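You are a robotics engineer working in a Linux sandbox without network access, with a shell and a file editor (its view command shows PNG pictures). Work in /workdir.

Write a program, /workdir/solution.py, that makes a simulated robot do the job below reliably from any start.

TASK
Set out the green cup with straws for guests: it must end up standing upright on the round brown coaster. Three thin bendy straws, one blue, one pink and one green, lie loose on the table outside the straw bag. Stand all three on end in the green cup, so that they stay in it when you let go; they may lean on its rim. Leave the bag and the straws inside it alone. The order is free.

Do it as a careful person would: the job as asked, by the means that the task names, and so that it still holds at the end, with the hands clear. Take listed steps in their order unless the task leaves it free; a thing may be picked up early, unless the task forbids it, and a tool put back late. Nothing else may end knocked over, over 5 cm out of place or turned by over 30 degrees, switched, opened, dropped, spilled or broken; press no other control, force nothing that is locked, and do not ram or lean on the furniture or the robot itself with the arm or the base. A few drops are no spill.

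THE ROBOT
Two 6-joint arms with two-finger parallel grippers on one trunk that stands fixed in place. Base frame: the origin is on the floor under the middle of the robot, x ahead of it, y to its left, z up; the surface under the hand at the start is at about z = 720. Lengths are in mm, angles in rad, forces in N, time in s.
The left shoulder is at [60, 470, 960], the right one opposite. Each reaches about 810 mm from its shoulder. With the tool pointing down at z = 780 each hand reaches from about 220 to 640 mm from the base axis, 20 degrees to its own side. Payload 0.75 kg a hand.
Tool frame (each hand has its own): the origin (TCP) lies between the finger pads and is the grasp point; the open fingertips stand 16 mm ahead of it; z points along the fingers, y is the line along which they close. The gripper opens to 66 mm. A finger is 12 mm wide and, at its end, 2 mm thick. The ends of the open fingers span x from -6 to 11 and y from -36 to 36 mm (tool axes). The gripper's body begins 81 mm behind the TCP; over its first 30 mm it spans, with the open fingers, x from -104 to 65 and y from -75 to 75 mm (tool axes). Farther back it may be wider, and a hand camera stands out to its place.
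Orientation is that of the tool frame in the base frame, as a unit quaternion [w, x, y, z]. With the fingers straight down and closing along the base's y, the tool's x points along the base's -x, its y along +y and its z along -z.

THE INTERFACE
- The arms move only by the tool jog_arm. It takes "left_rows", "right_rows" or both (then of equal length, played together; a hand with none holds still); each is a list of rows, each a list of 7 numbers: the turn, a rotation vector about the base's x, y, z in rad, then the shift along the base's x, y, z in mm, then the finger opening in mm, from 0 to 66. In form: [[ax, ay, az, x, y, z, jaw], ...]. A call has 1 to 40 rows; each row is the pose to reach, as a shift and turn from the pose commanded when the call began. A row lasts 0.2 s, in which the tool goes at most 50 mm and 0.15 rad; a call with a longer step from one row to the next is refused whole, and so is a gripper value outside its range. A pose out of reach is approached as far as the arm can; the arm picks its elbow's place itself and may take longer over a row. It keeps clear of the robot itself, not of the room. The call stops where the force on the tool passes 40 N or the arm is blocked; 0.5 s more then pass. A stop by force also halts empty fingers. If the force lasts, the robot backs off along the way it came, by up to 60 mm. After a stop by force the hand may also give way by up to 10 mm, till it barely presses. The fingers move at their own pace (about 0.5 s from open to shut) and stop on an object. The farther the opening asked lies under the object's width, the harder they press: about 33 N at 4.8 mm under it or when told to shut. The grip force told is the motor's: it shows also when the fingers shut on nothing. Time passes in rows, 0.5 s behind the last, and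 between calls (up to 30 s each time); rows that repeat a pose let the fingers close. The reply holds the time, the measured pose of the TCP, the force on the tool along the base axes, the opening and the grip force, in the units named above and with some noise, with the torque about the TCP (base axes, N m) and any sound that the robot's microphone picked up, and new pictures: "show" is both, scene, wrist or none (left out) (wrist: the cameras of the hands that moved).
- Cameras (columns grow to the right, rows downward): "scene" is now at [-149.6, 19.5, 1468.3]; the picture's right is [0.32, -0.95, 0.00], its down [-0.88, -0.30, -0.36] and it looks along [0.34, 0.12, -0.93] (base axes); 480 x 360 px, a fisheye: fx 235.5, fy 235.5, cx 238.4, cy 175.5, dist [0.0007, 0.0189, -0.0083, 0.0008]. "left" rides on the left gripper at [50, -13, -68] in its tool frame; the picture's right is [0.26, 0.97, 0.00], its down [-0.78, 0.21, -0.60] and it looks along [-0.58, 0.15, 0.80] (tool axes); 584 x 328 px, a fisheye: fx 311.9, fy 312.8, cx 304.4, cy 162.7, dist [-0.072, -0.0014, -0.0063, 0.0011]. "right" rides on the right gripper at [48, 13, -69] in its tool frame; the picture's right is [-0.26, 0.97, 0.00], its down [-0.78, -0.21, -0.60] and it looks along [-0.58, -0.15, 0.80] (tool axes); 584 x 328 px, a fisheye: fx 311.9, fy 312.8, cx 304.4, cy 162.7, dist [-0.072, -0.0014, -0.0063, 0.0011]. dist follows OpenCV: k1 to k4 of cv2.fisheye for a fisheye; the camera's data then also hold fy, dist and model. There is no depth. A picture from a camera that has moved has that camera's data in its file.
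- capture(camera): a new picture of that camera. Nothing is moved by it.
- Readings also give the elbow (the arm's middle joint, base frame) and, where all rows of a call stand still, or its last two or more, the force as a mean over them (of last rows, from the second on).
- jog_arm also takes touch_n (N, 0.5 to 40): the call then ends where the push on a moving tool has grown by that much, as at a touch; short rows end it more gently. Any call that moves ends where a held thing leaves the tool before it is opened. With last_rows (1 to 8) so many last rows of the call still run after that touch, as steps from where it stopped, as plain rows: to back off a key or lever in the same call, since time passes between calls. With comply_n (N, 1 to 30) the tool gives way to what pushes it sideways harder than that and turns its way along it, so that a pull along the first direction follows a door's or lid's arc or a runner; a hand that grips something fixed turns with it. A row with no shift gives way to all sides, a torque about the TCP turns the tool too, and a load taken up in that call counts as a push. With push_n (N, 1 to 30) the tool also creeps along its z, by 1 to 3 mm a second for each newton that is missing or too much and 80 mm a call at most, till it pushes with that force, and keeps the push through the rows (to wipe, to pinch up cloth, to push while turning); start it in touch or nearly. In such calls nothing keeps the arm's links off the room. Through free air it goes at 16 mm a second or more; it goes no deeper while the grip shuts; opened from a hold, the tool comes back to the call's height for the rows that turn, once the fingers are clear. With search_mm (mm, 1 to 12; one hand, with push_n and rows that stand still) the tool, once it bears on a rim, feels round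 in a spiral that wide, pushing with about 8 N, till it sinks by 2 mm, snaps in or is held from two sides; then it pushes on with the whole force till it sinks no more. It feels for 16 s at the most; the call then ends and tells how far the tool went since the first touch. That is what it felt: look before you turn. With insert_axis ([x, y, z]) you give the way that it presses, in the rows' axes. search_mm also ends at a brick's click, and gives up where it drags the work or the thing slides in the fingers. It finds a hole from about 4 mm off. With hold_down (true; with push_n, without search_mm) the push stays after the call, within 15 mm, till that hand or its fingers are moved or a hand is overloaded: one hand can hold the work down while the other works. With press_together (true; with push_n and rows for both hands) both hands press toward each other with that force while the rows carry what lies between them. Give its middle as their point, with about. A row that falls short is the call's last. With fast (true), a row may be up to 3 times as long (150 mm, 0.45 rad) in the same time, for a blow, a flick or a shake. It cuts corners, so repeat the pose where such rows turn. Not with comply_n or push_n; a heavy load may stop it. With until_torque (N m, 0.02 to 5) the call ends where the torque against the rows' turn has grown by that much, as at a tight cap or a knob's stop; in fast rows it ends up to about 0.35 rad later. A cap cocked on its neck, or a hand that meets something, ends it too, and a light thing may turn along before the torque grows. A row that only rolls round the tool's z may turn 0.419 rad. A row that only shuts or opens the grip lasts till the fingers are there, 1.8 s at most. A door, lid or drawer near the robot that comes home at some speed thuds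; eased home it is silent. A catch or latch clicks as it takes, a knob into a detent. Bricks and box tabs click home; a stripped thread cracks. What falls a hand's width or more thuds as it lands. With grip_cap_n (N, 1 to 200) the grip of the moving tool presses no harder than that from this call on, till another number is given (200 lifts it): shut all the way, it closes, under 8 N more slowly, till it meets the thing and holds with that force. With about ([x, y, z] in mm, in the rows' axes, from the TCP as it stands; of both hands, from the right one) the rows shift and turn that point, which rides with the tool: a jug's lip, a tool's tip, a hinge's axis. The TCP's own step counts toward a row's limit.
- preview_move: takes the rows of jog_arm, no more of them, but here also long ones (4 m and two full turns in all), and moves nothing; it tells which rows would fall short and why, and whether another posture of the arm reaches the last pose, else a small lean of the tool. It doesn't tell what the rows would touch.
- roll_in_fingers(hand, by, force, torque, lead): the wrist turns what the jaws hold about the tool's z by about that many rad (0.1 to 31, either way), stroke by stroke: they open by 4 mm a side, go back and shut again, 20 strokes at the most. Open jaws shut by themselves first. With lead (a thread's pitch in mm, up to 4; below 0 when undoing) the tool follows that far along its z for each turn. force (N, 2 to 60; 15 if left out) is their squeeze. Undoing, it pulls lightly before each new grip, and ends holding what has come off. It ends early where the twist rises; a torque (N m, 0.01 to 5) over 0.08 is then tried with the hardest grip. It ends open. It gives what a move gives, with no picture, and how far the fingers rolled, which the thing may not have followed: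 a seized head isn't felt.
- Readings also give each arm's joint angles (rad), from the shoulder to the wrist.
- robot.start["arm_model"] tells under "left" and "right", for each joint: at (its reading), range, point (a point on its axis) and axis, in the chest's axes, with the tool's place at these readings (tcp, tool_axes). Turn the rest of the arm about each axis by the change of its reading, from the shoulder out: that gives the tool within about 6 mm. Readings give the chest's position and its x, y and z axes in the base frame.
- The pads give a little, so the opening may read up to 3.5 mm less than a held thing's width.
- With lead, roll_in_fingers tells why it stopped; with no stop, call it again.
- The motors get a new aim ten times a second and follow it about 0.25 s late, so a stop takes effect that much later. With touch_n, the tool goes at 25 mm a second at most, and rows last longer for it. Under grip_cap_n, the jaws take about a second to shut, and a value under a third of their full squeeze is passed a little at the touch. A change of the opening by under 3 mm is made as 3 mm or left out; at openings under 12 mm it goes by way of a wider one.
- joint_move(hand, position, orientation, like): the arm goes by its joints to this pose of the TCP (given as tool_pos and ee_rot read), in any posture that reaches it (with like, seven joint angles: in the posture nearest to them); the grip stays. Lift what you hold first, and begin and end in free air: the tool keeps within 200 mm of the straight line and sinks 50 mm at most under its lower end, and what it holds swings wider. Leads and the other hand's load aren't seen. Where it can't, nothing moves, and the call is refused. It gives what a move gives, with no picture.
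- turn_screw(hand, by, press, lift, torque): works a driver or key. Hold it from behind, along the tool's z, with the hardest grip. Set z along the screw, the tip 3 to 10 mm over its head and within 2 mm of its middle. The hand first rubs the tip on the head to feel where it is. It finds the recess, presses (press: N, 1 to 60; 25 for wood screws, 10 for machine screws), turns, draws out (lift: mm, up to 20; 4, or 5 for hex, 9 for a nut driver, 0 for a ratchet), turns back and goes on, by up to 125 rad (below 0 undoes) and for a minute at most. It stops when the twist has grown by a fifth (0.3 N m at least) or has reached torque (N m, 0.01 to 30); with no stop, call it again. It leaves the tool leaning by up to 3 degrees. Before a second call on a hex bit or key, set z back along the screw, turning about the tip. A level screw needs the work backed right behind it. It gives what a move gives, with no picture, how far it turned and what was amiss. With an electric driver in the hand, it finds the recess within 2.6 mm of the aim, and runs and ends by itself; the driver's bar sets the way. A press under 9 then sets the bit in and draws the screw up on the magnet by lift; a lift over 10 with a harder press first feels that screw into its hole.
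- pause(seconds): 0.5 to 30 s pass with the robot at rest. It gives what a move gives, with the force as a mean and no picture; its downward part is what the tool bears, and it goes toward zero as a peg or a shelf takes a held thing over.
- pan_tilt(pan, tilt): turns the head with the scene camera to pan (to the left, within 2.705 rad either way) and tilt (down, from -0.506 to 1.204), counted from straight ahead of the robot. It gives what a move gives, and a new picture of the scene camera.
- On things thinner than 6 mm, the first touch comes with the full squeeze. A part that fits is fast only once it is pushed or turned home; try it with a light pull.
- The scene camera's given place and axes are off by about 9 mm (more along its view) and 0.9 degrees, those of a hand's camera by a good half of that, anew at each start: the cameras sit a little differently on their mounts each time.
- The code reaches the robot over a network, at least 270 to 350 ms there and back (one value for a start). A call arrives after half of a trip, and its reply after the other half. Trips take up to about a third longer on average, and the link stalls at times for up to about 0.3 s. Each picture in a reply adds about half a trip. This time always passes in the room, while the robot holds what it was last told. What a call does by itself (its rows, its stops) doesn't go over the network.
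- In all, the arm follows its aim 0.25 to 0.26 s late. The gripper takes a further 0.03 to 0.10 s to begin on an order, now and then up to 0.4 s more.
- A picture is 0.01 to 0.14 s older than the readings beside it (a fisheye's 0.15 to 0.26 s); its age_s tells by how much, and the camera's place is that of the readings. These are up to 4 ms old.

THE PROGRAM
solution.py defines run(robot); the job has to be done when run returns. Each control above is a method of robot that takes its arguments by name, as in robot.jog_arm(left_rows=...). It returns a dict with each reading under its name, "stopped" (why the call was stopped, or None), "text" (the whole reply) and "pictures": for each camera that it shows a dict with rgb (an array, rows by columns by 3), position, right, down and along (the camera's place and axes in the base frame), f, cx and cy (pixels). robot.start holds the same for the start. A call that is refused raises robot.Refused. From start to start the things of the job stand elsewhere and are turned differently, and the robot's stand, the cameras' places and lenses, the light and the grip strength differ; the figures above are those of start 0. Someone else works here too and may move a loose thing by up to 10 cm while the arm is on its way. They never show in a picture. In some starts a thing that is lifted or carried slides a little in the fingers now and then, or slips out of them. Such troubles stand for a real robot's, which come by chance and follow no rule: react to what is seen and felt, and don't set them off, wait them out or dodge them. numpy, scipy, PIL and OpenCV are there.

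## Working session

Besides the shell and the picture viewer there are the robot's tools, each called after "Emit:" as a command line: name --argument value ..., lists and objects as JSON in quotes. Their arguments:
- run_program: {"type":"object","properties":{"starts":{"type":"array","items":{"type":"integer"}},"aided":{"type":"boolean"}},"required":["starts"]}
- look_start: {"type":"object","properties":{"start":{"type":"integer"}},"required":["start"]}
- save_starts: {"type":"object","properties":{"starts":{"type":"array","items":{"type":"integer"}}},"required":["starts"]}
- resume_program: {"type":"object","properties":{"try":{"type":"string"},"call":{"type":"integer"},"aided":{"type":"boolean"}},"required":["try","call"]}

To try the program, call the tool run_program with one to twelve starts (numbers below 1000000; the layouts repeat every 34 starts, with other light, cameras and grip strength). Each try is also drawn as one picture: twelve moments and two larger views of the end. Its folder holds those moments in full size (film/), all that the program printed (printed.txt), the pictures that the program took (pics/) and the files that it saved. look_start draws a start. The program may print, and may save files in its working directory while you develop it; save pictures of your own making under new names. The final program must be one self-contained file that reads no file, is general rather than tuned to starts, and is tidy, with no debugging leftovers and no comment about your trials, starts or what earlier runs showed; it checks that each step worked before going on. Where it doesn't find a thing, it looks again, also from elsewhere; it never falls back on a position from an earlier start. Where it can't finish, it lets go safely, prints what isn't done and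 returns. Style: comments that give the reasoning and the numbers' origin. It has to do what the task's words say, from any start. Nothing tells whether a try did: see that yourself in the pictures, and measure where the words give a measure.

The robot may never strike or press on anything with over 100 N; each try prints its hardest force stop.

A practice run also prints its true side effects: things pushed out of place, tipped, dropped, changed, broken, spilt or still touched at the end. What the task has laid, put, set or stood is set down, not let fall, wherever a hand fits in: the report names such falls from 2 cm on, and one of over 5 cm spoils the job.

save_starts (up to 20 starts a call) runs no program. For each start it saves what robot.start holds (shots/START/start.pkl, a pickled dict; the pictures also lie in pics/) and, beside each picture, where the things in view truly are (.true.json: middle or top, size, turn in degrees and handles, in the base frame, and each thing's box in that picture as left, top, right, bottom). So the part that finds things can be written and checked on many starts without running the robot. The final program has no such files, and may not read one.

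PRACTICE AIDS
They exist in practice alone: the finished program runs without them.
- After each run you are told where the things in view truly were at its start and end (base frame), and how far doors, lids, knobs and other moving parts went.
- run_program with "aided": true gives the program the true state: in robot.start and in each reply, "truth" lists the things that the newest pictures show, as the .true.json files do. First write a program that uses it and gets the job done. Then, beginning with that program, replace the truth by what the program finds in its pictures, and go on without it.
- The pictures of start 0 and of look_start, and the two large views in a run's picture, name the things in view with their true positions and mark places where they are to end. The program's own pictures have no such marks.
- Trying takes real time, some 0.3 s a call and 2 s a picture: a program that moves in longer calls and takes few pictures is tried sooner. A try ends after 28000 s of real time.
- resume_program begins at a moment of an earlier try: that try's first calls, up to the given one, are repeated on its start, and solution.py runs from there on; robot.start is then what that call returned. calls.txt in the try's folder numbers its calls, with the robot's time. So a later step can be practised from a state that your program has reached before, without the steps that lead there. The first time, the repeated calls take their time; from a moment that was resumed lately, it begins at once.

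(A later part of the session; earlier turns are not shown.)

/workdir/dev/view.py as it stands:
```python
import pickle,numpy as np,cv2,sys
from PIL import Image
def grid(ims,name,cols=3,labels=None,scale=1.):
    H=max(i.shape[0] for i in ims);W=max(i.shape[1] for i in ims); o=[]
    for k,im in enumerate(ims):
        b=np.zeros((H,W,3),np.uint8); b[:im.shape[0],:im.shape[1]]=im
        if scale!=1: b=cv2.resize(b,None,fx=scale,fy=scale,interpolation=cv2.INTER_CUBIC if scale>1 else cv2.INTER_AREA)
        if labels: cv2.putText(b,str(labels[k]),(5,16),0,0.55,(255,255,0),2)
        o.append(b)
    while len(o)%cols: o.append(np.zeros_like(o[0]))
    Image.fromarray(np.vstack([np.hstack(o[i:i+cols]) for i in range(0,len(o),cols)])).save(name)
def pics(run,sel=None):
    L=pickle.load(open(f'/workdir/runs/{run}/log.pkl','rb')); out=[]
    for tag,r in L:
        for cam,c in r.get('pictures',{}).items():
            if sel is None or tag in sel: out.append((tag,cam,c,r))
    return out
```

```bash
cd /workdir/dev && cat > ends.py <<'EOF'
import sys,glob,json,numpy as np,cv2
from PIL import Image
from view import grid
ims=[];lab=[]
for d in sorted(glob.glob(f'/workdir/runs/{sys.argv[1]}_*')):
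    for cam in ('left','right'):
        f=sorted(glob.glob(f'{d}/pics/*_{cam}.png'))[-1]; im=np.array(Image.open(f).convert('RGB'))
        ims.append(im[40:300,170:430]); lab.append(d.split('start')[1]+cam[0])
grid(ims,'../m0.png',6,lab,.85)
EOF
python3 ends.py 039; cat > offs.py <<'EOF'
import sys,math
# cup middle x,y,yaw ; coaster x,y  (axis = middle + Rz(yaw)@(1,-7.9))
for s,x,y,a,cx,cy in eval(sys.argv[1]):
    a=math.radians(a); ax=x+math.cos(a)+7.9*math.sin(a); ay=y+math.sin(a)-7.9*math.cos(a); print(s,round(math.hypot(ax-cx,ay-cy),1),end='; ')
EOF
python3 offs.py "[(103,530,14,49,537,10),(139,584,77,63,592,76),(176,499,-34,-100,492,-28),(216,593,-171,124,598,-167),(254,555,-120,101,566,-119),(289,439,-98,78,449,-97),(331,535,-25,66,538,-27),(366,487,-7,125,495,-6),(403,616,-131,122,627,-126),(439,506,7,-156,504,16),(474,542,-40,-83,530,-43),(512,475,-13,155,481,-6)]"
```

```text
103 0.6; 139 1.8; 176 5.7; 216 1.6; 254 3.7; 289 2.7; 331 4.6; 366 4.8; 403 4.8; 439 3.1; 474 4.4; 512 3.6; 
```

View /workdir/m0.png

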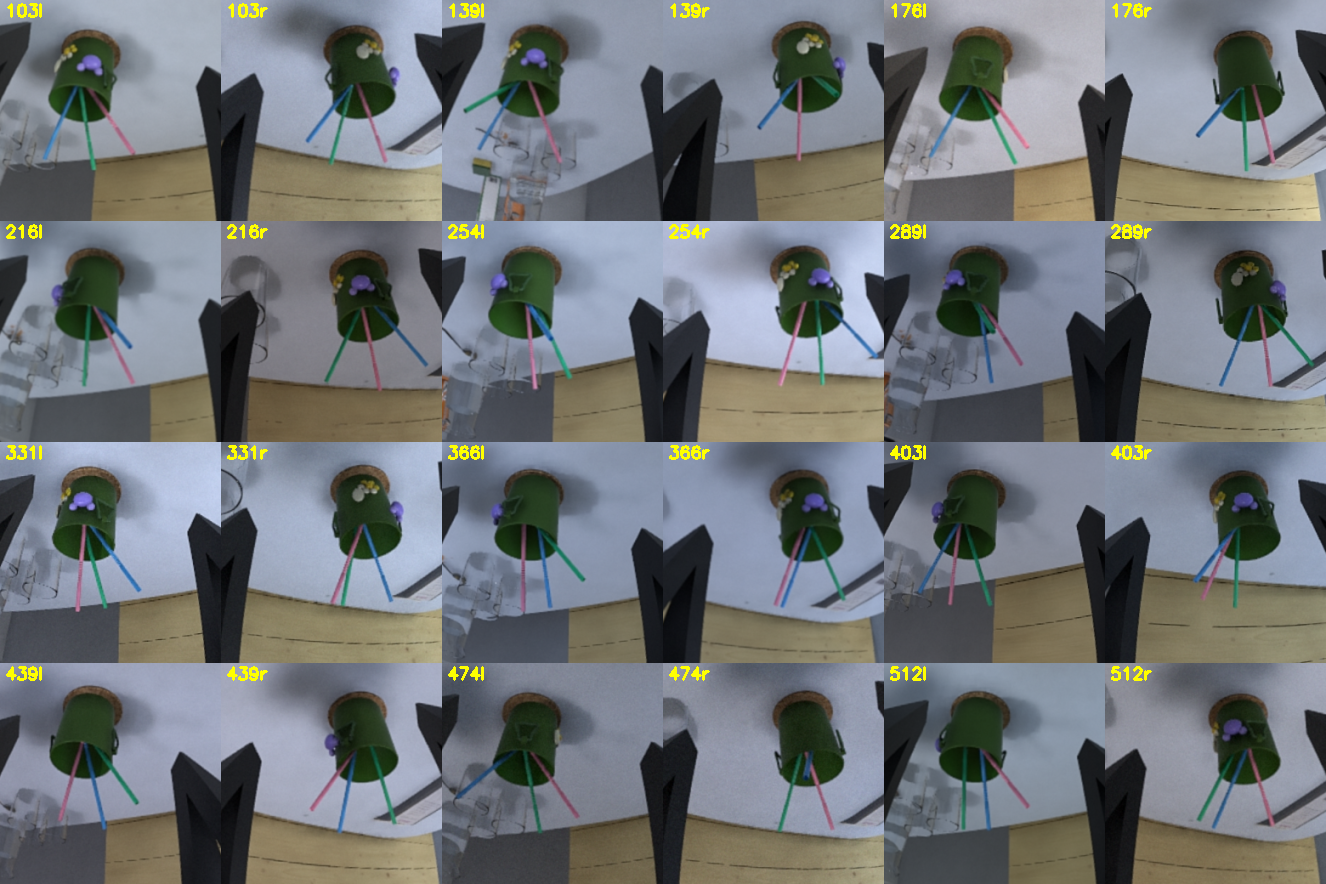

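```bash
cd /workdir; md5sum solution.py; wc -l solution.py; ls; ls dev | head -100; python3 -c "import ast;ast.parse(open('solution.py').read());print('ok')"
```

```text
6600d179ae7aafde1056c4184bd0f1ee  solution.py
1565 solution.py
dev
m0.png
m1.png
m2.png
m3.png
mont.py
pics
runs
shots
solution.py
start0
ba.py
base.py
cal.py
cal2.py
col.py
core.py
devwrap.py
dr.py
dr2.py
e1.py
e10.py
e11.py
e12.py
e13.py
e14.py
e15.py
e16.py
e17.py
e2.py
e3.py
e4.py
e5.py
e6.py
e7.py
e8.py
e9.py
ends.py
expbase.py
final.py
final.sh
fing.py
fr.py
fr2.py
g.py
gl.py
lay.py
lib.py
mk.sh
notes.py
o1.txt
o2.txt
offs.py
old
old2
orn.py
p1_head.py
p2_view.py
p3_hand.py
p4_cal.py
p5_plan.py
p6_job.py
q.py
replay.py
scan.py
t_cal.py
t_far.py
t_fr.py
t_plan.py
t_st.py
t_st2.py
t_st3.py
t_st4.py
t_st5.py
t_x.py
t_y.py
tidy.py
view.py
ok
```

```bash
cd /workdir; sed -n 1,420p solution.py
```

```text
"""Set the green cup on the cork coaster and stand the three loose straws in it.

The hands first survey the table, which finds the things and calibrates the arms. The cup is then
carried by its wall, and each straw is pinched near an end, turned upright and lowered into the cup
while the other hand watches. After every step the cameras tell what is done and what is left.

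Lengths are in mm and angles in rad, in the base frame unless a name says otherwise.
"""
import math
from collections import Counter
from contextlib import suppress
from itertools import combinations, product

import cv2
import numpy as np
from scipy.ndimage import map_coordinates
from scipy.optimize import least_squares
from scipy.spatial.transform import Rotation

# ---------------------------------------------------------------------------------------------
# The things of the job (sizes as measured on them)

TABLE = 720.0
CUP_RADIUS, CUP_HEIGHT, CUP_WALL, CUP_FLOOR = 42.5, 103.0, 2.5, 4.0
COASTER_RADIUS, COASTER_HEIGHT = 50.0, 6.0
SHAPE = {"cup": (CUP_RADIUS, CUP_HEIGHT), "coaster": (COASTER_RADIUS, COASTER_HEIGHT)}
# The cup's outside bears a purple figure and, at these angles round from it, two loops.
FIGURE_REACH, FIGURE_HEIGHT = 54.0, 69.0
ORNAMENTS = np.radians([0.0, -36.0, 144.0])
GLASS_RADIUS, GLASS_HEIGHT = 38.5, 92.0
STRAW_LENGTH, STRAW_RADIUS = 197.0, 3.0
STRAWS = ("blue", "pink", "green")
STRAY = 140.0  # someone may move a thing by 100 mm; a find much farther off is something else
# Hues in degrees, once the table's own colour is taken for white (see View).
HUE = {"coaster": 5, "cup": 60, "green": 125, "blue": 172, "figure": 227, "pink": 318}

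# ---------------------------------------------------------------------------------------------
# The robot (link lengths and ranges as in robot.start["arm_model"])

SIDES = ("left", "right")
OUTWARD = {"left": 1.0, "right": -1.0}
UPPER_ARM, FOREARM, HAND, CRANK = 305.85, 300.0, 199.7, 0.196
# The joints' ranges less 0.1, or less 0.03 for the shoulder's dip, which limits the reach. The
# elbow and the wrist also keep away from their straight postures, near which a small step of the
# tool takes a large one of the joints.
JOINT_LOW = np.array([-2.95, -1.7, 0.6, -2.95, 0.25, -2.95])
JOINT_HIGH = np.array([2.95, 1.19, 3.0, 2.95, 2.1, 2.95])
PLAY = np.radians([0.1, 0.9, 0.25, 0.15, 0.2, 0.15])  # by how much friction holds each joint back
FLANGE = np.array([[0.0, 0, 1], [0, 1, 0], [-1, 0, 0]])  # tool axes in the last link's axes
DOWN = np.diag([-1.0, 1.0, -1.0])                        # fingers down, camera facing ahead
UP = np.array([0.0, 0.0, 1.0])
OPEN = 66.0
# Outlines of the fingertips as the hand's camera sees them (tool x and z on the gripping face): a
# point of the upper edge, the two corners of the end, a point of the lower edge.
NEAR_FINGER = np.array([[20.5, -17.0], [8.5, 16.0], [-1.7, 16.0], [-3.5, 2.0]])
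FAR_FINGER = np.array([[13.8, -7.0], [8.5, 16.0], [-1.7, 16.0], [-5.2, 0.5]])
PADS = np.array([3.4, 0.0, 14.0])  # where the fingertips hold a straw, in the tool frame


def rot_x(a):
    c, s = math.cos(a), math.sin(a)
    return np.array([[1, 0, 0], [0, c, -s], [0, s, c]])


def rot_y(a):
    c, s = math.cos(a), math.sin(a)
    return np.array([[c, 0, s], [0, 1, 0], [-s, 0, c]])


def rot_z(a):
    c, s = math.cos(a), math.sin(a)
    return np.array([[c, -s, 0], [s, c, 0], [0, 0, 1]])


def turn(vector):
    """Rotation matrix of a rotation vector."""
    return cv2.Rodrigues(np.array(vector, float))[0]


def turn_vector(matrix):
    return Rotation.from_matrix(matrix).as_rotvec()


def unit(v):
    return v / np.linalg.norm(v, axis=-1, keepdims=True)


def heading(angle):
    return np.array([math.cos(angle), math.sin(angle), 0.0])


def wrap(angle):
    return (angle + math.pi) % (2 * math.pi) - math.pi


def tool_axes(yaw, pitch=0.0, roll=0.0):
    """Fingers down with the camera facing along yaw; pitch swings them that way, roll sideways."""
    return rot_z(yaw) @ rot_y(-pitch) @ rot_x(roll) @ DOWN


def shoulder(side):
    return np.array([60.0, 470.0 * OUTWARD[side], 960.0])


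def forward(side, q):
    """TCP, tool axes, elbow and wrist for six joint angles (the left arm mirrors the right)."""
    s = -OUTWARD[side]
    waist = rot_z(s * q[0])
    elbow = shoulder(side) + UPPER_ARM * (waist @ rot_y(q[1] + CRANK))[:, 2]
    forearm = waist @ rot_y(q[1] + q[2] - math.pi / 2)
    wrist = elbow + FOREARM * forearm[:, 0]
    axes = forearm @ rot_x(s * q[3]) @ rot_y(q[4]) @ rot_x(s * q[5]) @ FLANGE
    return wrist + HAND * axes[:, 2], axes, elbow, wrist


def inverse(side, tcp, axes):
    """Joint angles with the elbow up and the wrist bent forward, or None beyond reach."""
    s = -OUTWARD[side]
    x, y, z = tcp - HAND * axes[:, 2] - shoulder(side)
    span = math.sqrt(x * x + y * y + z * z)
    if not 120 < span < UPPER_ARM + FOREARM - 1:
        return None
    yaw, rise = math.atan2(y, x), math.asin(z / span)
    lift = math.acos((UPPER_ARM**2 + span**2 - FOREARM**2) / (2 * UPPER_ARM * span)) + rise
    droop = math.acos((FOREARM**2 + span**2 - UPPER_ARM**2) / (2 * FOREARM * span)) - rise
    m = (rot_z(yaw) @ rot_y(droop)).T @ axes @ FLANGE.T
    return np.array([s * yaw, math.pi / 2 - lift - CRANK, droop + lift + CRANK,
                     s * math.atan2(m[1, 0], -m[2, 0]), math.acos(max(-1, min(1, m[0, 0]))),
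                     s * math.atan2(m[0, 1], m[0, 2])])


# ---------------------------------------------------------------------------------------------
# Pictures

def sample(image, pixels):
    """Bilinear values of a one-channel image; 0 outside it."""
    return map_coordinates(image, [pixels[..., 1], pixels[..., 0]], order=1)


def edge_near(image, pixels, normals, reach):
    """Shift each pixel along its normal onto the dark-to-bright edge, to a part of a pixel."""
    steps = np.arange(-reach, reach + 0.1, 0.25)
    profile = sample(image, pixels[:, None] + steps[None, :, None] * normals[:, None])
    weight = np.maximum(np.diff(profile, axis=1), 0) ** 2
    return pixels + normals * (weight @ (steps[1:] - 0.125) / (weight.sum(1) + 1e-6))[:, None]


def cylinder_miss(origin, rays, foot, radius, height):
    """By how much each ray passes outside an upright cylinder, and how far away that is."""
    sink = np.minimum(rays[:, 2], -1e-3)
    near, far = (foot[2] + height - origin[2]) / sink, (foot[2] - origin[2]) / sink
    offset, flat = origin[:2] - foot[:2], rays[:, :2]
    way = np.clip(-(flat @ offset) / ((flat**2).sum(1) + 1e-9), near, far)
    return np.linalg.norm(offset + flat * way[:, None], axis=1) - radius, way


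def on_level(origin, rays, z):
    """Where rays meet the level z; rays that do not sink land very far away."""
    return origin + rays * ((z - origin[2]) / np.minimum(rays[..., 2], -1e-3))[..., None]


def stated_place(picture):
    """A camera's place and axes as the robot states them, with the rounding taken out."""
    u, _, vt = np.linalg.svd(np.stack([picture["right"], picture["down"], picture["along"]], 1))
    return np.array(picture["position"], float), u @ vt


def in_work_area(p):
    """The part of the table that the hands can reach, with a rim to spare."""
    return 100 < p[0] < 850 and abs(p[1]) < 600


class Streak:
    """A straight stripe in a picture: its two end rays, and what lies just beyond each end."""

    def __init__(self, ends, beyond, width):
        self.ends, self.beyond, self.width = ends, beyond, width
        self.normal = unit(np.cross(ends[0], ends[1]))


class View:
    """One picture, taken from a known place, with its colours told against the white table."""

    def __init__(self, camera, picture, origin, axes, joints=None):
        self.camera, self.joints, self.origin, self.axes = camera, joints, origin, axes
        self.focal = np.array([picture["f"], picture.get("fy", picture["f"])], float)
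        self.centre = np.array([picture["cx"], picture["cy"]], float)
        self.dist = np.array(picture.get("dist", np.zeros(4)), float)
        self.fine = camera != "scene"  # from the head, a straw is hardly two pixels wide
        rgb = cv2.GaussianBlur(np.asarray(picture["rgb"], np.float32), (0, 0), 0.8)
        self.size = np.array(rgb.shape[1::-1])
        self.rgb = rgb / self._table_colour(rgb)
        self.level = self.rgb.mean(2)
        # Logarithms make the colour independent of shade; the 0.05 tames grain in the dark.
        red, green, blue = np.moveaxis(np.log(self.rgb + 0.05), 2, 0)
        u, v = (red - blue) / math.sqrt(2), (2 * green - red - blue) / math.sqrt(6)
        self.hue, self.strength = np.degrees(np.arctan2(v, u)), np.hypot(u, v)
        self.bare = ((self.strength < 0.16) & (self.level > 0.42)).astype(np.float32)
        self.black = ((self.strength < 0.2) & (self.level < 0.36)).astype(np.float32)

    def _table_colour(self, rgb):
        """The table is the brightest large thing where the work area is expected."""
        x, y = np.meshgrid(np.arange(200.0, 800, 8), np.arange(-400.0, 400, 8))
        pixels = self.project(np.stack([x.ravel(), y.ravel(), np.full(x.size, TABLE)], 1))
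        pixels = np.unique(pixels[self.contains(pixels)].astype(int), axis=0)
        colours = rgb[pixels[:, 1], pixels[:, 0]] if len(pixels) > 300 else rgb.reshape(-1, 3)
        blue = colours[:, 2]  # the channel in which the wooden wall is dark
        return np.maximum(np.median(colours[blue >= np.percentile(blue, 70)], axis=0), 20)

    def _bend(self, angle):
        return 1 + sum(k * angle ** (2 * i + 2) for i, k in enumerate(self.dist))

    def project_local(self, v):
        """Pixels of points given in the camera's axes (OpenCV's fisheye model)."""
        off_axis = np.linalg.norm(v[..., :2], axis=-1, keepdims=True) + 1e-9
        angle = np.minimum(np.arctan2(off_axis, v[..., 2:]), 1.5)
        return self.centre + self.focal * angle * self._bend(angle) * v[..., :2] / off_axis

    def project(self, points):
        return self.project_local((points - self.origin) @ self.axes)

    def rays(self, pixels):
        """Unit rays of pixels in the camera's axes."""
        v = (pixels - self.centre) / self.focal
        angle = bent = np.linalg.norm(v, axis=-1, keepdims=True) + 1e-9
        for _ in range(8):
            angle = bent / self._bend(angle)
        return np.concatenate([np.sin(angle) * v / bent, np.cos(angle)], axis=-1)

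    def contains(self, pixels, border=2):
        return np.all((pixels >= border) & (pixels < self.size - 1 - border), axis=-1)

    def coloured(self, name, hue_range, strength):
        off_hue = np.abs((self.hue - HUE[name] + 180) % 360 - 180)
        return ((off_hue < hue_range) & (self.strength > strength)).astype(np.uint8)

    @staticmethod
    def patches(mask, least):
        """Connected patches of a mask, largest first, as masks."""
        count, labels, stats, _ = cv2.connectedComponentsWithStats(mask)
        order = sorted(range(1, count), key=lambda k: -stats[k, cv2.CC_STAT_AREA])
        return [labels == k for k in order[:12] if stats[k, cv2.CC_STAT_AREA] >= least]

    def _outline(self, patch):
        """Rays along a patch's edge, only where it borders on bare table and so is not hidden."""
        contours = cv2.findContours(patch.astype(np.uint8), cv2.RETR_EXTERNAL,
                                    cv2.CHAIN_APPROX_NONE)[0]
        ring = max(contours, key=len)[:, 0].astype(float)
        along = np.roll(ring, -3, axis=0) - np.roll(ring, 3, axis=0) + 1e-6
        normals = unit(np.stack([-along[:, 1], along[:, 0]], 1))
        reach = 4.0 if self.fine else 3.0
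        free = (sample(self.bare, ring + reach * normals) > 0.9) & self.contains(ring, 6)
        return self.rays(edge_near(self.rgb[..., 2], ring[free], normals[free], reach))

    def find_round(self, name, base=TABLE, former=None, slack=2.5):
        """The coaster or the upright cup: (middle of its foot, rays of its outline) or None.

        The thing's known shape is slid over the table until it fits a patch of its colour; that
        rejects the stain, the sponge and the bottle, and copes with a part being hidden.
        """
        mask = self.coloured(name, 14, 0.27) if name == "coaster" else self.coloured(name, 24, 0.25)
        patches = self.patches(mask, 200 if self.fine else 60)
        # A finger, a straw or the dark inside of the cup may cut the thing's patch in two.
        groups = [*combinations(patches, 1), *combinations(patches[:3], 2)]
        fits = [self._fit_round(group, *SHAPE[name], base, slack) for group in groups]
        fits = [f for f in fits if f and (former is None or math.dist(f[1], former) < STRAY)]
        return max(fits, key=lambda fit: fit[0])[1:] if fits else None

    def _fit_round(self, patches, radius, height, base, slack):
        """An upright cylinder fitted to patches: (length that fits, foot, outline) or None."""
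        inside = np.argwhere(np.any(patches, axis=0))[:, ::-1].astype(float)
        area, inside = len(inside), self.rays(inside[::max(1, len(inside) // 60)]) @ self.axes.T
        guess = on_level(self.origin, unit(inside.mean(0)), base + height / 2)
        distance = np.linalg.norm(guess - self.origin)
        pixel, close = distance / self.focal[0], distance < 300
        if (self.origin[2] < base + height + 15 or not in_work_area(guess)
                or not 500 < area * pixel**2 < (50000 if close else 20000)):
            return None
        outline = np.vstack([self._outline(patch) for patch in patches])
        if len(outline) * pixel < 90:  # under a third of the way round fixes no place
            return None
        edge = outline @ self.axes.T

        def miss(foot, rays):
            return cylinder_miss(self.origin, rays, foot, radius, height)[0]

        def misfit(foot):
            return (np.minimum(np.abs(miss(foot, edge[::3])), 10).mean()
                    + np.clip(miss(foot, inside), 0, 10).mean())

        # From close by, a few mm of error in the camera's height change the outline's size; there
        # the height is fitted too, else it is tied to the base.
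        tie = np.full(len(edge), 0.05 if close else 5.0)
        feet = [np.r_[guess[:2] + d, base] for d in product(range(-48, 49, 8), repeat=2)]
        foot = least_squares(lambda f: np.r_[miss(f, edge), tie * (f[2] - base)],
                             min(feet, key=misfit), loss="cauchy", f_scale=slack / 2).x
        fits = np.abs(miss(foot, edge)) < max(slack, pixel)
        # The cup's ornaments may make up a good third of the outline that is seen.
        if (fits.mean() < 0.45 or fits.sum() * pixel < 60 or (miss(foot, inside) < 6).mean() < 0.9
                or abs(foot[2] - base) > 18):
            return None
        # One straight side alone fits anywhere along the line of sight: the outline has to face
        # different ways, at least as much as an arc of 50 degrees does.
        facing = np.stack([miss(foot + d, edge) - miss(foot, edge) for d in np.eye(3)[:2]])[:, fits]
        if np.linalg.eigvalsh(facing @ facing.T / fits.sum())[0] < 0.06:
            return None
        return fits.sum() * pixel, np.r_[foot[:2], base], outline[fits]

    def streaks(self, colour):
        """Straight stripes of a straw's colour, largest first; pieces in one line are joined."""
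        tint = self.strength * np.cos(np.radians(self.hue - HUE[colour]))
        # Taking away whatever is wider than a straw removes the bluish floor and shadows.
        kernel = np.ones((45, 45) if self.fine else (7, 7), np.uint8)
        thin = cv2.morphologyEx(np.maximum(tint, 0), cv2.MORPH_TOPHAT, kernel)
        least = 0.17 if self.fine else 0.085
        mask = self.coloured(colour, 22, least) & (thin > least) & (self.level > 0.14)
        if colour == "green":  # in front of the cup, the blue straw's blurred edges have this hue
            mask &= cv2.dilate(self.coloured("blue", 18, 0.35), np.ones((5, 5))) == 0
        pieces = [np.argwhere(p)[:, ::-1] for p in self.patches(mask, 25 if self.fine else 10)]
        found = []
        while pieces:
            pixels = pieces.pop(0)
            rays = self.rays(pixels)
            _, spread, (_, _, normal) = np.linalg.svd(rays, full_matrices=False)
            if spread[1] < 2.5 * spread[2]:
                continue
            width = math.sqrt(12 / len(rays)) * spread[2]  # of an evenly filled stripe
            in_line = [np.abs(self.rays(p) @ normal).mean() < 0.8 * width for p in pieces]
            pixels = np.vstack([pixels] + [p for p, yes in zip(pieces, in_line) if yes])
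            pieces = [p for p, yes in zip(pieces, in_line) if not yes]
            found.append(self._streak(pixels, tint, width))
        return found

    def _streak(self, pixels, tint, width):
        rays = self.rays(pixels)
        weight = np.sqrt(tint[pixels[:, 1], pixels[:, 0]])[:, None]
        middle, along, _ = np.linalg.svd(rays * weight, full_matrices=False)[2]
        middle = middle * np.sign(middle[2])
        angles = np.arctan2(rays @ along, rays @ middle)
        ends, beyond = [], []
        for limit, way in ((angles.min(), -1), (angles.max(), 1)):
            # The true end lies where the colour has faded to half, whatever the blur.
            steps = limit + way * np.arange(-10, 8.1, 0.25) / self.focal[0]
            line = np.outer(np.cos(steps), middle) + np.outer(np.sin(steps), along)
            trace = self.project_local(line)
            profile = sample(tint * self.level, trace)
            strong = np.nonzero(profile[:49] >= 0.5 * np.median(profile[:24]))[0]
            ends.append(line[strong[-1] if len(strong) else 40])
            past = trace[52:]
            if not self.contains(past).all() or sample(self.black, past).mean() > 0.3:
                beyond.append("hidden")
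            else:
                beyond.append("table" if sample(self.bare, past).mean() > 0.7 else "thing")
        return Streak(np.array(ends), beyond, width)

    def find_lying(self, colour, slack=15, former=None, cup=None):
        """A straw on the table: (visible ends, which of them are true ends, streak) or None.

        Near its former place, a straw is recognised on weaker evidence. Given a cup that it may be
        standing in, what points into the cup's mouth is left out.
        """
        for streak in self.streaks(colour):
            rays = streak.ends @ self.axes.T
            if cup is not None:
                mouth = cup + CUP_HEIGHT * UP - self.origin
                beside = abs(mouth @ self.axes @ streak.normal)
                farthest = np.linalg.norm(np.cross(mouth, rays), axis=1).max()
                if beside < CUP_RADIUS + 10 and farthest < 0.75 * STRAW_LENGTH:
                    continue
            ends = on_level(self.origin, rays, TABLE + STRAW_RADIUS)
            width = streak.width * np.linalg.norm(ends - self.origin, axis=1).mean()
            true = [b == "table" for b in streak.beyond]
            near = former is not None and math.dist(ends.mean(0), former.mean(0)) < STRAY
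            piece, off = (20, 35) if near else (40, slack)
            shortest = STRAW_LENGTH - off if all(true) else piece
            if (in_work_area(ends.mean(0)) and 3 < width < (14 if self.fine else 20)
                    and shortest < math.dist(*ends) < STRAW_LENGTH + off):
                return ends, true, streak
        return None

    def whole_straw(self, found, former=None):
        """Both ends of a lying straw that may be partly hidden.

        The nearer end is the surer one: the far end, seen at a flat angle, may be 15 mm off.
        """
        ends, true, _ = found
        along, hidden = unit(ends[1] - ends[0]), STRAW_LENGTH - math.dist(*ends)
        near = int(np.linalg.norm(ends - self.origin, axis=1).argmin())
        by_end = ends + np.outer((0.5, -0.5), STRAW_LENGTH * along)
        middle = ends.mean(0)
        if true[near] or hidden < 5:
            middle = by_end[near]
        elif former is not None:
            room = hidden / 2 + 15
            middle += np.clip((former.mean(0) - middle) @ along, -room, room) * along
        elif true[1 - near]:
            middle = by_end[1 - near]
        return middle + np.outer((-0.5, 0.5), STRAW_LENGTH * along)

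    def find_standing(self, colour, cup):
        """The foot and top of a straw that rises out of the cup's mouth, or None."""
        # The ways to rest: on the rim, with the foot at the opposite wall or on its way there.
        azimuth, skew, slid = np.reshape(np.meshgrid(np.radians(range(0, 360, 5)),
                                                     np.radians(range(-60, 61, 20)),
                                                     (1.0, 0.6, 0.2)), (3, -1, 1))
        inner = CUP_RADIUS - CUP_WALL - STRAW_RADIUS
        rims, feet = (cup + np.hstack([r * np.cos(a), r * np.sin(a), 0 * a + z]) for r, a, z in
                      ((inner, azimuth, CUP_HEIGHT), (-inner * slid, azimuth + skew, CUP_FLOOR)))
        tops = feet + STRAW_LENGTH * unit(rims - feet)
        for streak in self.streaks(colour):
            rays = streak.ends @ self.axes.T
            mouth = on_level(self.origin, np.linspace(*rays, 50), cup[2] + CUP_HEIGHT)
            radii = np.linalg.norm((mouth - cup)[:, :2], axis=1)
            # It has to show both in the mouth and well beyond it: a straw on the table behind the
            # cup never does the first, a trick of the light inside the cup never the second.
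            within = (radii < CUP_RADIUS - CUP_WALL).mean() * math.dist(mouth[0], mouth[-1])
            lower, upper = sorted(radii[[0, -1]])
            if within < 20 or lower > CUP_RADIUS + 6 or upper < CUP_RADIUS + 15:
                continue
            miss = (np.abs((rims - self.origin) @ self.axes @ streak.normal)
```

Emit:
run_program --starts '[680,718,753,789,824,859,894,929,965,1000,1035]'

```text
start 680: the program ran to its end; ended at 660 s after 306 calls; force stops 0; side effects: none; picture: runs/040_start680/film.png
truly, at the start (base frame, mm): green straw cup middle [542.0, 290.0, 772.0], turned 172.0 degrees; coaster middle [505.0, 38.0, 723.0], turned -45.0 degrees; short bendy straw middle [315.0, 69.0, 723.0], turned -62.0 degrees; green cup top [542.0, 298.0, 724.0], turned 172.0 degrees; short bendy straw middle [465.0, -227.0, 723.0], turned 124.0 degrees; short bendy straw middle [540.0, -153.0, 723.0], turned -45.0 degrees; far loop of the green cup middle [505.0, 269.0, 793.0], turned to 0.0 degrees (shut 0.0, open 160.0); straw bag middle [440.0, 485.0, 731.0]; tumbler middle [795.0, -53.0, 766.0], turned -45.0 degrees
truly, at the end (base frame, mm): green straw cup middle [503.0, 33.0, 778.0], turned 147.0 degrees; coaster middle [505.0, 38.0, 723.0], turned -45.0 degrees; short bendy straw middle [530.0, 39.0, 811.0], turned 171.0 degrees; green cup top [506.0, 40.0, 730.0], turned 147.0 degrees; short bendy straw middle [491.0, 16.0, 813.0], turned 92.0 degrees; short bendy straw middle [505.0, 63.0, 810.0], turned -101.0 degrees; straw bag middle [440.0, 485.0, 731.0]
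truly, parts that move: far loop of the green cup turns from 0 (shut) to 160 (open) degrees: 0 at the start, 0 to 1.6 on the way, 0 at the end; near loop of the green cup turns from 0 (shut) to 160 (open) degrees: 0 at the start, 0 to 0 on the way, 0 at the end
Done.

start 718: the program ran to its end; ended at 665 s after 330 calls; force stops 0; side effects: none; picture: runs/040_start718/film.png
truly, at the start (base frame, mm): green straw cup middle [717.0, 252.0, 772.0], turned 77.0 degrees; coaster middle [501.0, 156.0, 723.0], turned 94.0 degrees; short bendy straw middle [293.0, 176.0, 723.0], turned -93.0 degrees; short bendy straw middle [241.0, -8.0, 723.0], turned -100.0 degrees; short bendy straw middle [432.0, -183.0, 723.0], turned 93.0 degrees; far loop of the green cup middle [699.0, 290.0, 793.0], turned to 0.0 degrees (shut 0.0, open 160.0); tumbler middle [700.0, -200.0, 766.0], turned -90.0 degrees; straw bag middle [655.0, 432.0, 731.0]
truly, at the end (base frame, mm): green straw cup middle [499.0, 156.0, 778.0], turned 34.0 degrees; coaster middle [501.0, 155.0, 723.0], turned 94.0 degrees; short bendy straw middle [525.0, 138.0, 810.0], turned 164.0 degrees; green cup top [504.0, 151.0, 730.0], turned 34.0 degrees; short bendy straw middle [523.0, 131.0, 812.0], turned 164.0 degrees; short bendy straw middle [501.0, 127.0, 811.0], turned 101.0 degrees; far loop of the green cup middle [512.0, 198.0, 799.0], turned to 1.9 degrees (shut 0.0, open 160.0); near loop of the green cup middle [497.0, 104.0, 799.0], turned to 0.1 degrees (shut 0.0, open 160.0)
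truly, parts that move: far loop of the green cup turns from 0 (shut) to 160 (open) degrees: 0 at the start, 0 to 1.9 on the way, 1.9 at the end; near loop of the green cup turns from 0 (shut) to 160 (open) degrees: 0 at the start, 0 to 0.4 on the way, 0.1 at the end
Setback: the green straw is not seen under the hand
Setback: the green straw is not seen under the hand
Done.

start 753: the program ran to its end; ended at 529 s after 250 calls; force stops 0; side effects: none; picture: runs/040_start753/film.png
truly, at the start (base frame, mm): green straw cup middle [353.0, 147.0, 772.0], turned -43.0 degrees; coaster middle [590.0, 45.0, 723.0], turned 27.0 degrees; short bendy straw middle [253.0, 58.0, 723.0], turned 126.0 degrees; green cup top [349.0, 141.0, 724.0], turned -43.0 degrees; short bendy straw middle [373.0, -135.0, 723.0], turned 136.0 degrees; short bendy straw middle [511.0, -182.0, 723.0], turned -45.0 degrees; far loop of the green cup middle [396.0, 143.0, 793.0], turned to 0.0 degrees (shut 0.0, open 160.0); near loop of the green cup middle [301.0, 138.0, 793.0], turned to 0.0 degrees (shut 0.0, open 160.0); straw bag middle [440.0, 485.0, 731.0]; tumbler middle [765.0, -83.0, 766.0], turned -45.0 degrees
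truly, at the end (base frame, mm): green straw cup middle [593.0, 51.0, 778.0], turned -65.0 degrees; coaster middle [590.0, 45.0, 723.0], turned 27.0 degrees; short bendy straw middle [613.0, 49.0, 812.0], turned 156.0 degrees; short bendy straw middle [599.0, 67.0, 810.0], turned 64.0 degrees; short bendy straw middle [594.0, 24.0, 811.0], turned 129.0 degrees; straw bag middle [440.0, 485.0, 731.0]
truly, parts that move: far loop of the green cup turns from 0 (shut) to 160 (open) degrees: 0 at the start, 0 to 0.9 on the way, 0.9 at the end; near loop of the green cup turns from 0 (shut) to 160 (open) degrees: 0 at the start, 0 to 1.6 on the way, 1.4 at the end
Done.

start 789: the program ran to its end; ended at 524 s after 248 calls; force stops 1, the hardest at 40 N; side effects: none; picture: runs/040_start789/film.png
truly, at the start (base frame, mm): green straw cup middle [627.0, 308.0, 772.0], turned 54.0 degrees; coaster middle [542.0, 147.0, 723.0], turned -119.0 degrees; short bendy straw middle [284.0, 291.0, 723.0], turned -103.0 degrees; short bendy straw middle [238.0, -14.0, 723.0], turned -114.0 degrees; short bendy straw middle [454.0, -20.0, 723.0], turned -163.0 degrees; far loop of the green cup middle [625.0, 351.0, 793.0], turned to 0.0 degrees (shut 0.0, open 160.0); near loop of the green cup middle [643.0, 258.0, 793.0], turned to 0.0 degrees (shut 0.0, open 160.0); tumbler middle [576.0, -150.0, 766.0], turned -90.0 degrees; straw bag middle [705.0, 482.0, 731.0]; tumbler middle [686.0, -140.0, 766.0], turned -90.0 degrees; teaspoon middle [556.0, -270.0, 727.0], turned -10.0 degrees
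truly, at the end (base frame, mm): green straw cup middle [537.0, 149.0, 778.0], turned 25.0 degrees; coaster middle [542.0, 147.0, 723.0], turned -119.0 degrees; short bendy straw middle [540.0, 167.0, 811.0], turned -108.0 degrees; green cup top [541.0, 142.0, 730.0], turned 25.0 degrees; short bendy straw middle [565.0, 147.0, 811.0], turned 172.0 degrees; short bendy straw middle [520.0, 130.0, 811.0], turned -170.0 degrees; lid middle [606.0, -650.0, 951.0], turned -90.0 degrees; sponge middle [546.0, -520.0, 736.0]; lid middle [696.0, -560.0, 998.0], turned -90.0 degrees; far loop of the green cup middle [557.0, 187.0, 799.0], turned to 1.3 degrees (shut 0.0, open 160.0); juice carton middle [606.0, -650.0, 836.0], turned -90.0 degrees; teaspoon middle [556.0, -270.0, 727.0], turned -10.0 degrees; water jug middle [676.0, -400.0, 825.0], turned -110.0 degrees
truly, parts that move: far loop of the green cup turns from 0 (shut) to 160 (open) degrees: 0 at the start, 0 to 2 on the way, 1.3 at the end; near loop of the green cup turns from 0 (shut) to 160 (open) degrees: 0 at the start, 0 to 0.6 on the way, 0.6 at the end
Setback: the cup is not under the hand any more
Done.

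start 824: the program ran to its end; ended at 541 s after 252 calls; force stops 0; side effects: none; picture: runs/040_start824/film.png
truly, at the start (base frame, mm): green straw cup middle [543.0, 2.0, 772.0], turned -14.0 degrees; coaster middle [579.0, -165.0, 723.0], turned 138.0 degrees; short bendy straw middle [405.0, 14.0, 723.0], turned 131.0 degrees; green cup top [542.0, -6.0, 724.0], turned -14.0 degrees; short bendy straw middle [291.0, -272.0, 723.0], turned 149.0 degrees; short bendy straw middle [431.0, -247.0, 723.0], turned -83.0 degrees; tumbler middle [670.0, -452.0, 766.0], turned -90.0 degrees; near loop of the green cup middle [502.0, -32.0, 793.0], turned to 0.0 degrees (shut 0.0, open 160.0); washing-up liquid middle [450.0, 1078.0, 1092.0], turned 0.0 degrees; teaspoon middle [650.0, -572.0, 727.0], turned -10.0 degrees; tumbler middle [780.0, -442.0, 766.0], turned -90.0 degrees
truly, at the end (base frame, mm): green straw cup middle [581.0, -154.0, 778.0], turned -18.0 degrees; coaster middle [579.0, -165.0, 723.0], turned 138.0 degrees; short bendy straw middle [577.0, -138.0, 811.0], turned -101.0 degrees; short bendy straw middle [601.0, -170.0, 810.0], turned 153.0 degrees; short bendy straw middle [605.0, -152.0, 812.0], turned -127.0 degrees; near loop of the green cup middle [538.0, -184.0, 799.0], turned to 1.2 degrees (shut 0.0, open 160.0)
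truly, parts that move: near loop of the green cup turns from 0 (shut) to 160 (open) degrees: 0 at the start, 0 to 1.6 on the way, 1.2 at the end; far loop of the green cup turns from 0 (shut) to 160 (open) degrees: 0 at the start, 0 to 0.2 on the way, 0.2 at the end
Done.

start 859: the program ran to its end; ended at 506 s after 251 calls; force stops 0; side effects: none; picture: runs/040_start859/film.png
truly, at the start (base frame, mm): green straw cup middle [664.0, 131.0, 772.0], turned 20.0 degrees; coaster middle [493.0, -112.0, 723.0], turned -13.0 degrees; short bendy straw middle [523.0, 51.0, 723.0], turned 88.0 degrees; short bendy straw middle [410.0, -316.0, 723.0], turned 5.0 degrees; short bendy straw middle [477.0, -272.0, 723.0], turned -175.0 degrees; tumbler middle [670.0, -386.0, 766.0], turned -90.0 degrees
truly, at the end (base frame, mm): green straw cup middle [491.0, -106.0, 778.0], turned 22.0 degrees; coaster middle [493.0, -112.0, 723.0], turned -13.0 degrees; short bendy straw middle [500.0, -86.0, 814.0], turned 64.0 degrees; short bendy straw middle [518.0, -125.0, 812.0], turned 1.0 degrees; short bendy straw middle [521.0, -107.0, 812.0], turned -139.0 degrees
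truly, parts that move: near loop of the green cup turns from 0 (shut) to 160 (open) degrees: 0 at the start, 0 to 2.4 on the way, 2.3 at the end; far loop of the green cup turns from 0 (shut) to 160 (open) degrees: 0 at the start, 0 to 1.3 on the way, 1.3 at the end
Done.

start 894: the program ran to its end; ended at 518 s after 250 calls; force stops 0; side effects: none; picture: runs/040_start894/film.png
truly, at the start (base frame, mm): green straw cup middle [625.0, 225.0, 772.0], turned -23.0 degrees; coaster middle [562.0, 40.0, 723.0], turned -106.0 degrees; short bendy straw middle [339.0, 210.0, 723.0], turned 29.0 degrees; short bendy straw middle [301.0, -104.0, 723.0], turned -100.0 degrees; short bendy straw middle [331.0, -90.0, 723.0], turned -90.0 degrees; tumbler middle [581.0, -200.0, 766.0], turned -90.0 degrees; teaspoon middle [561.0, -320.0, 727.0], turned -10.0 degrees; tumbler middle [691.0, -190.0, 766.0], turned -90.0 degrees; tumbler middle [696.0, -290.0, 766.0], turned -90.0 degrees; straw bag middle [755.0, 432.0, 731.0]; water jug middle [681.0, -450.0, 825.0], turned -110.0 degrees
truly, at the end (base frame, mm): green straw cup middle [570.0, 44.0, 778.0], turned -67.0 degrees; coaster middle [562.0, 40.0, 723.0], turned -106.0 degrees; short bendy straw middle [582.0, 54.0, 811.0], turned 51.0 degrees; short bendy straw middle [553.0, 18.0, 810.0], turned 82.0 degrees; short bendy straw middle [575.0, 18.0, 811.0], turned -39.0 degrees; sponge middle [551.0, -570.0, 736.0]; lid middle [611.0, -700.0, 951.0], turned -90.0 degrees; teaspoon middle [561.0, -320.0, 727.0], turned -10.0 degrees; lid middle [701.0, -610.0, 998.0], turned -90.0 degrees; water jug middle [681.0, -450.0, 825.0], turned -110.0 degrees
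truly, parts that move: near loop of the green cup turns from 0 (shut) to 160 (open) degrees: 0 at the start, 0 to 2 on the way, 1.1 at the end; far loop of the green cup turns from 0 (shut) to 160 (open) degrees: 0 at the start, 0 to 1.3 on the way, 1.3 at the end
Done.

start 929: the program ran to its end; ended at 530 s after 251 calls; force stops 0; side effects: none; picture: runs/040_start929/film.png
truly, at the start (base frame, mm): green straw cup middle [598.0, 158.0, 772.0], turned 122.0 degrees; coaster middle [519.0, -67.0, 723.0], turned 25.0 degrees; short bendy straw middle [400.0, 198.0, 723.0], turned -10.0 degrees; short bendy straw middle [263.0, 51.0, 723.0], turned 34.0 degrees; short bendy straw middle [347.0, -140.0, 723.0], turned -90.0 degrees; tumbler middle [597.0, -250.0, 766.0], turned -90.0 degrees; teaspoon middle [577.0, -370.0, 727.0], turned -10.0 degrees; tumbler middle [707.0, -240.0, 766.0], turned -90.0 degrees; straw bag middle [704.0, 382.0, 731.0]; tumbler middle [712.0, -340.0, 766.0], turned -90.0 degrees
truly, at the end (base frame, mm): green straw cup middle [510.0, -73.0, 778.0], turned 79.0 degrees; coaster middle [519.0, -67.0, 723.0], turned 25.0 degrees; short bendy straw middle [505.0, -93.0, 810.0], turned 58.0 degrees; short bendy straw middle [511.0, -50.0, 811.0], turned 86.0 degrees; short bendy straw middle [535.0, -54.0, 811.0], turned 21.0 degrees; teaspoon middle [577.0, -370.0, 727.0], turned -10.0 degrees; tumbler middle [597.0, -250.0, 766.0], turned -90.0 degrees; sponge middle [567.0, -620.0, 736.0]
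truly, parts that move: far loop of the green cup turns from 0 (shut) to 160 (open) degrees: 0 at the start, 0 to 2.7 on the way, 2.5 at the end; near loop of the green cup turns from 0 (shut) to 160 (open) degrees: 0 at the start, 0 to 2.3 on the way, 0.8 at the end
Done.

start 965: the program ran to its end; ended at 529 s after 247 calls; force stops 0; side effects: none; picture: runs/040_start965/film.png
truly, at the start (base frame, mm): green straw cup middle [706.0, 223.0, 772.0], turned -39.0 degrees; coaster middle [524.0, 13.0, 723.0], turned 175.0 degrees; short bendy straw middle [326.0, 211.0, 723.0], turned -131.0 degrees; green cup top [702.0, 217.0, 724.0], turned -39.0 degrees; short bendy straw middle [270.0, -144.0, 723.0], turned -95.0 degrees; short bendy straw middle [308.0, -140.0, 723.0], turned -90.0 degrees; near loop of the green cup middle [655.0, 211.0, 793.0], turned to 0.0 degrees (shut 0.0, open 160.0); straw bag middle [704.0, 382.0, 731.0]; tumbler middle [558.0, -250.0, 766.0], turned -90.0 degrees
truly, at the end (base frame, mm): green straw cup middle [528.0, 17.0, 778.0], turned -55.0 degrees; coaster middle [524.0, 13.0, 723.0], turned 175.0 degrees; short bendy straw middle [542.0, 27.0, 811.0], turned -123.0 degrees; short bendy straw middle [539.0, 1.0, 817.0], turned 148.0 degrees; short bendy straw middle [546.0, 2.0, 811.0], turned -2.0 degrees; teaspoon middle [538.0, -370.0, 727.0], turned -10.0 degrees; sponge middle [528.0, -620.0, 736.0]; tumbler middle [558.0, -250.0, 766.0], turned -90.0 degrees; water jug middle [658.0, -500.0, 825.0], turned -110.0 degrees; lid middle [678.0, -660.0, 998.0], turned -90.0 degrees
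truly, parts that move: near loop of the green cup turns from 0 (shut) to 160 (open) degrees: 0 at the start, 0 to 1.2 on the way, 1.1 at the end
Done.

start 1000: the program ran to its end; ended at 516 s after 246 calls; force stops 0; side effects: none; picture: runs/040_start1000/film.png
truly, at the start (base frame, mm): green straw cup middle [453.0, 80.0, 772.0], turned 131.0 degrees; coaster middle [597.0, -117.0, 723.0], turned -86.0 degrees; short bendy straw middle [337.0, -114.0, 723.0], turned 132.0 degrees; green cup top [458.0, 86.0, 724.0], turned 131.0 degrees; short bendy straw middle [266.0, -330.0, 723.0], turned 84.0 degrees; short bendy straw middle [471.0, -271.0, 723.0], turned 177.0 degrees; far loop of the green cup middle [411.0, 88.0, 793.0], turned to 0.0 degrees (shut 0.0, open 160.0); tumbler middle [597.0, -400.0, 766.0], turned -90.0 degrees; teaspoon middle [577.0, -520.0, 727.0], turned -10.0 degrees; tumbler middle [707.0, -390.0, 766.0], turned -90.0 degrees
truly, at the end (base frame, mm): green straw cup middle [592.0, -122.0, 778.0], turned 109.0 degrees; coaster middle [597.0, -117.0, 723.0], turned -86.0 degrees; short bendy straw middle [606.0, -143.0, 812.0], turned 133.0 degrees; short bendy straw middle [601.0, -138.0, 813.0], turned -70.0 degrees; short bendy straw middle [622.0, -127.0, 811.0], turned 3.0 degrees; tumbler middle [597.0, -400.0, 766.0], turned -90.0 degrees; teaspoon middle [577.0, -520.0, 727.0], turned -10.0 degrees
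truly, parts that move: far loop of the green cup turns from 0 (shut) to 160 (open) degrees: 0 at the start, 0 to 0.3 on the way, 0.2 at the end; near loop of the green cup turns from 0 (shut) to 160 (open) degrees: 0 at the start, 0 to 0.5 on the way, 0.4 at the end
Done.

start 1035: the program ran to its end; ended at 485 s after 242 calls; force stops 0; side effects: none; picture: runs/040_start1035/film.png
truly, at the start (base frame, mm): green straw cup middle [560.0, 149.0, 772.0], turned -34.0 degrees; coaster middle [516.0, -49.0, 723.0], turned -15.0 degrees; short bendy straw middle [298.0, 110.0, 723.0], turned 147.0 degrees; green cup top [557.0, 142.0, 724.0], turned -34.0 degrees; short bendy straw middle [267.0, -161.0, 723.0], turned -93.0 degrees; short bendy straw middle [537.0, -213.0, 723.0], turned -50.0 degrees; near loop of the green cup middle [511.0, 132.0, 793.0], turned to 0.0 degrees (shut 0.0, open 160.0); tumbler middle [670.0, -377.0, 766.0], turned -90.0 degrees
truly, at the end (base frame, mm): green straw cup middle [524.0, -45.0, 778.0], turned -88.0 degrees; coaster middle [516.0, -49.0, 723.0], turned -15.0 degrees; short bendy straw middle [520.0, -20.0, 812.0], turned -128.0 degrees; green cup top [516.0, -47.0, 730.0], turned -88.0 degrees; short bendy straw middle [540.0, -40.0, 811.0], turned 177.0 degrees; short bendy straw middle [502.0, -29.0, 810.0], turned 117.0 degrees
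truly, parts that move: near loop of the green cup turns from 0 (shut) to 160 (open) degrees: 0 at the start, 0 to 4.2 on the way, 3 at the end; far loop of the green cup turns from 0 (shut) to 160 (open) degrees: 0 at the start, 0 to 0.9 on the way, 0.9 at the end
Done.
```

```bash
cd /workdir/dev; cat ends.py; cat offs.py; python3 ends.py 040; cd ..; grep -n -i "stop\|force" runs/040_start789/calls.txt | head -20; head -5 runs/040_start789/calls.txt; cat runs/040_start789/printed.txt; ls runs/040_start789 runs/040_start789/pics | head -60
```

```text
import sys,glob,json,numpy as np,cv2
from PIL import Image
from view import grid
ims=[];lab=[]
for d in sorted(glob.glob(f'/workdir/runs/{sys.argv[1]}_*')):
    for cam in ('left','right'):
        f=sorted(glob.glob(f'{d}/pics/*_{cam}.png'))[-1]; im=np.array(Image.open(f).convert('RGB'))
        ims.append(im[40:300,170:430]); lab.append(d.split('start')[1]+cam[0])
grid(ims,'../m0.png',6,lab,.85)
import sys,math
# cup middle x,y,yaw ; coaster x,y  (axis = middle + Rz(yaw)@(1,-7.9))
for s,x,y,a,cx,cy in eval(sys.argv[1]):
    a=math.radians(a); ax=x+math.cos(a)+7.9*math.sin(a); ay=y+math.sin(a)-7.9*math.cos(a); print(s,round(math.hypot(ax-cx,ay-cy),1),end='; ')
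1 1.6 s pan_tilt
2 4.6 s jog_arm
3 9.5 s jog_arm
4 11.3 s jog_arm
5 11.8 s capture
Setback: the cup is not under the hand any more
Done.
runs/040_start789:
calls.txt
film
film.png
pics
printed.txt
solution.py

runs/040_start789/pics:
000_left.json
000_left.png
000_right.json
000_right.png
000_scene.json
000_scene.png
001_scene.json
001_scene.png
006_scene.json
006_scene.png
011_left.json
011_left.png
015_left.json
015_left.png
021_left.json
021_left.png
025_left.json
025_left.png
029_left.json
029_left.png
034_left.json
034_left.png
041_right.json
041_right.png
045_right.json
045_right.png
050_right.json
050_right.png
054_right.json
054_right.png
058_right.json
058_right.png
062_right.json
062_right.png
066_scene.json
066_scene.png
073_left.json
073_left.png
077_left.json
077_left.png
087_left.json
087_left.png
088_scene.json
088_scene.png
095_left.json
095_left.png
100_left.json
100_left.png
123_right.json
123_right.png
131_left.json
```

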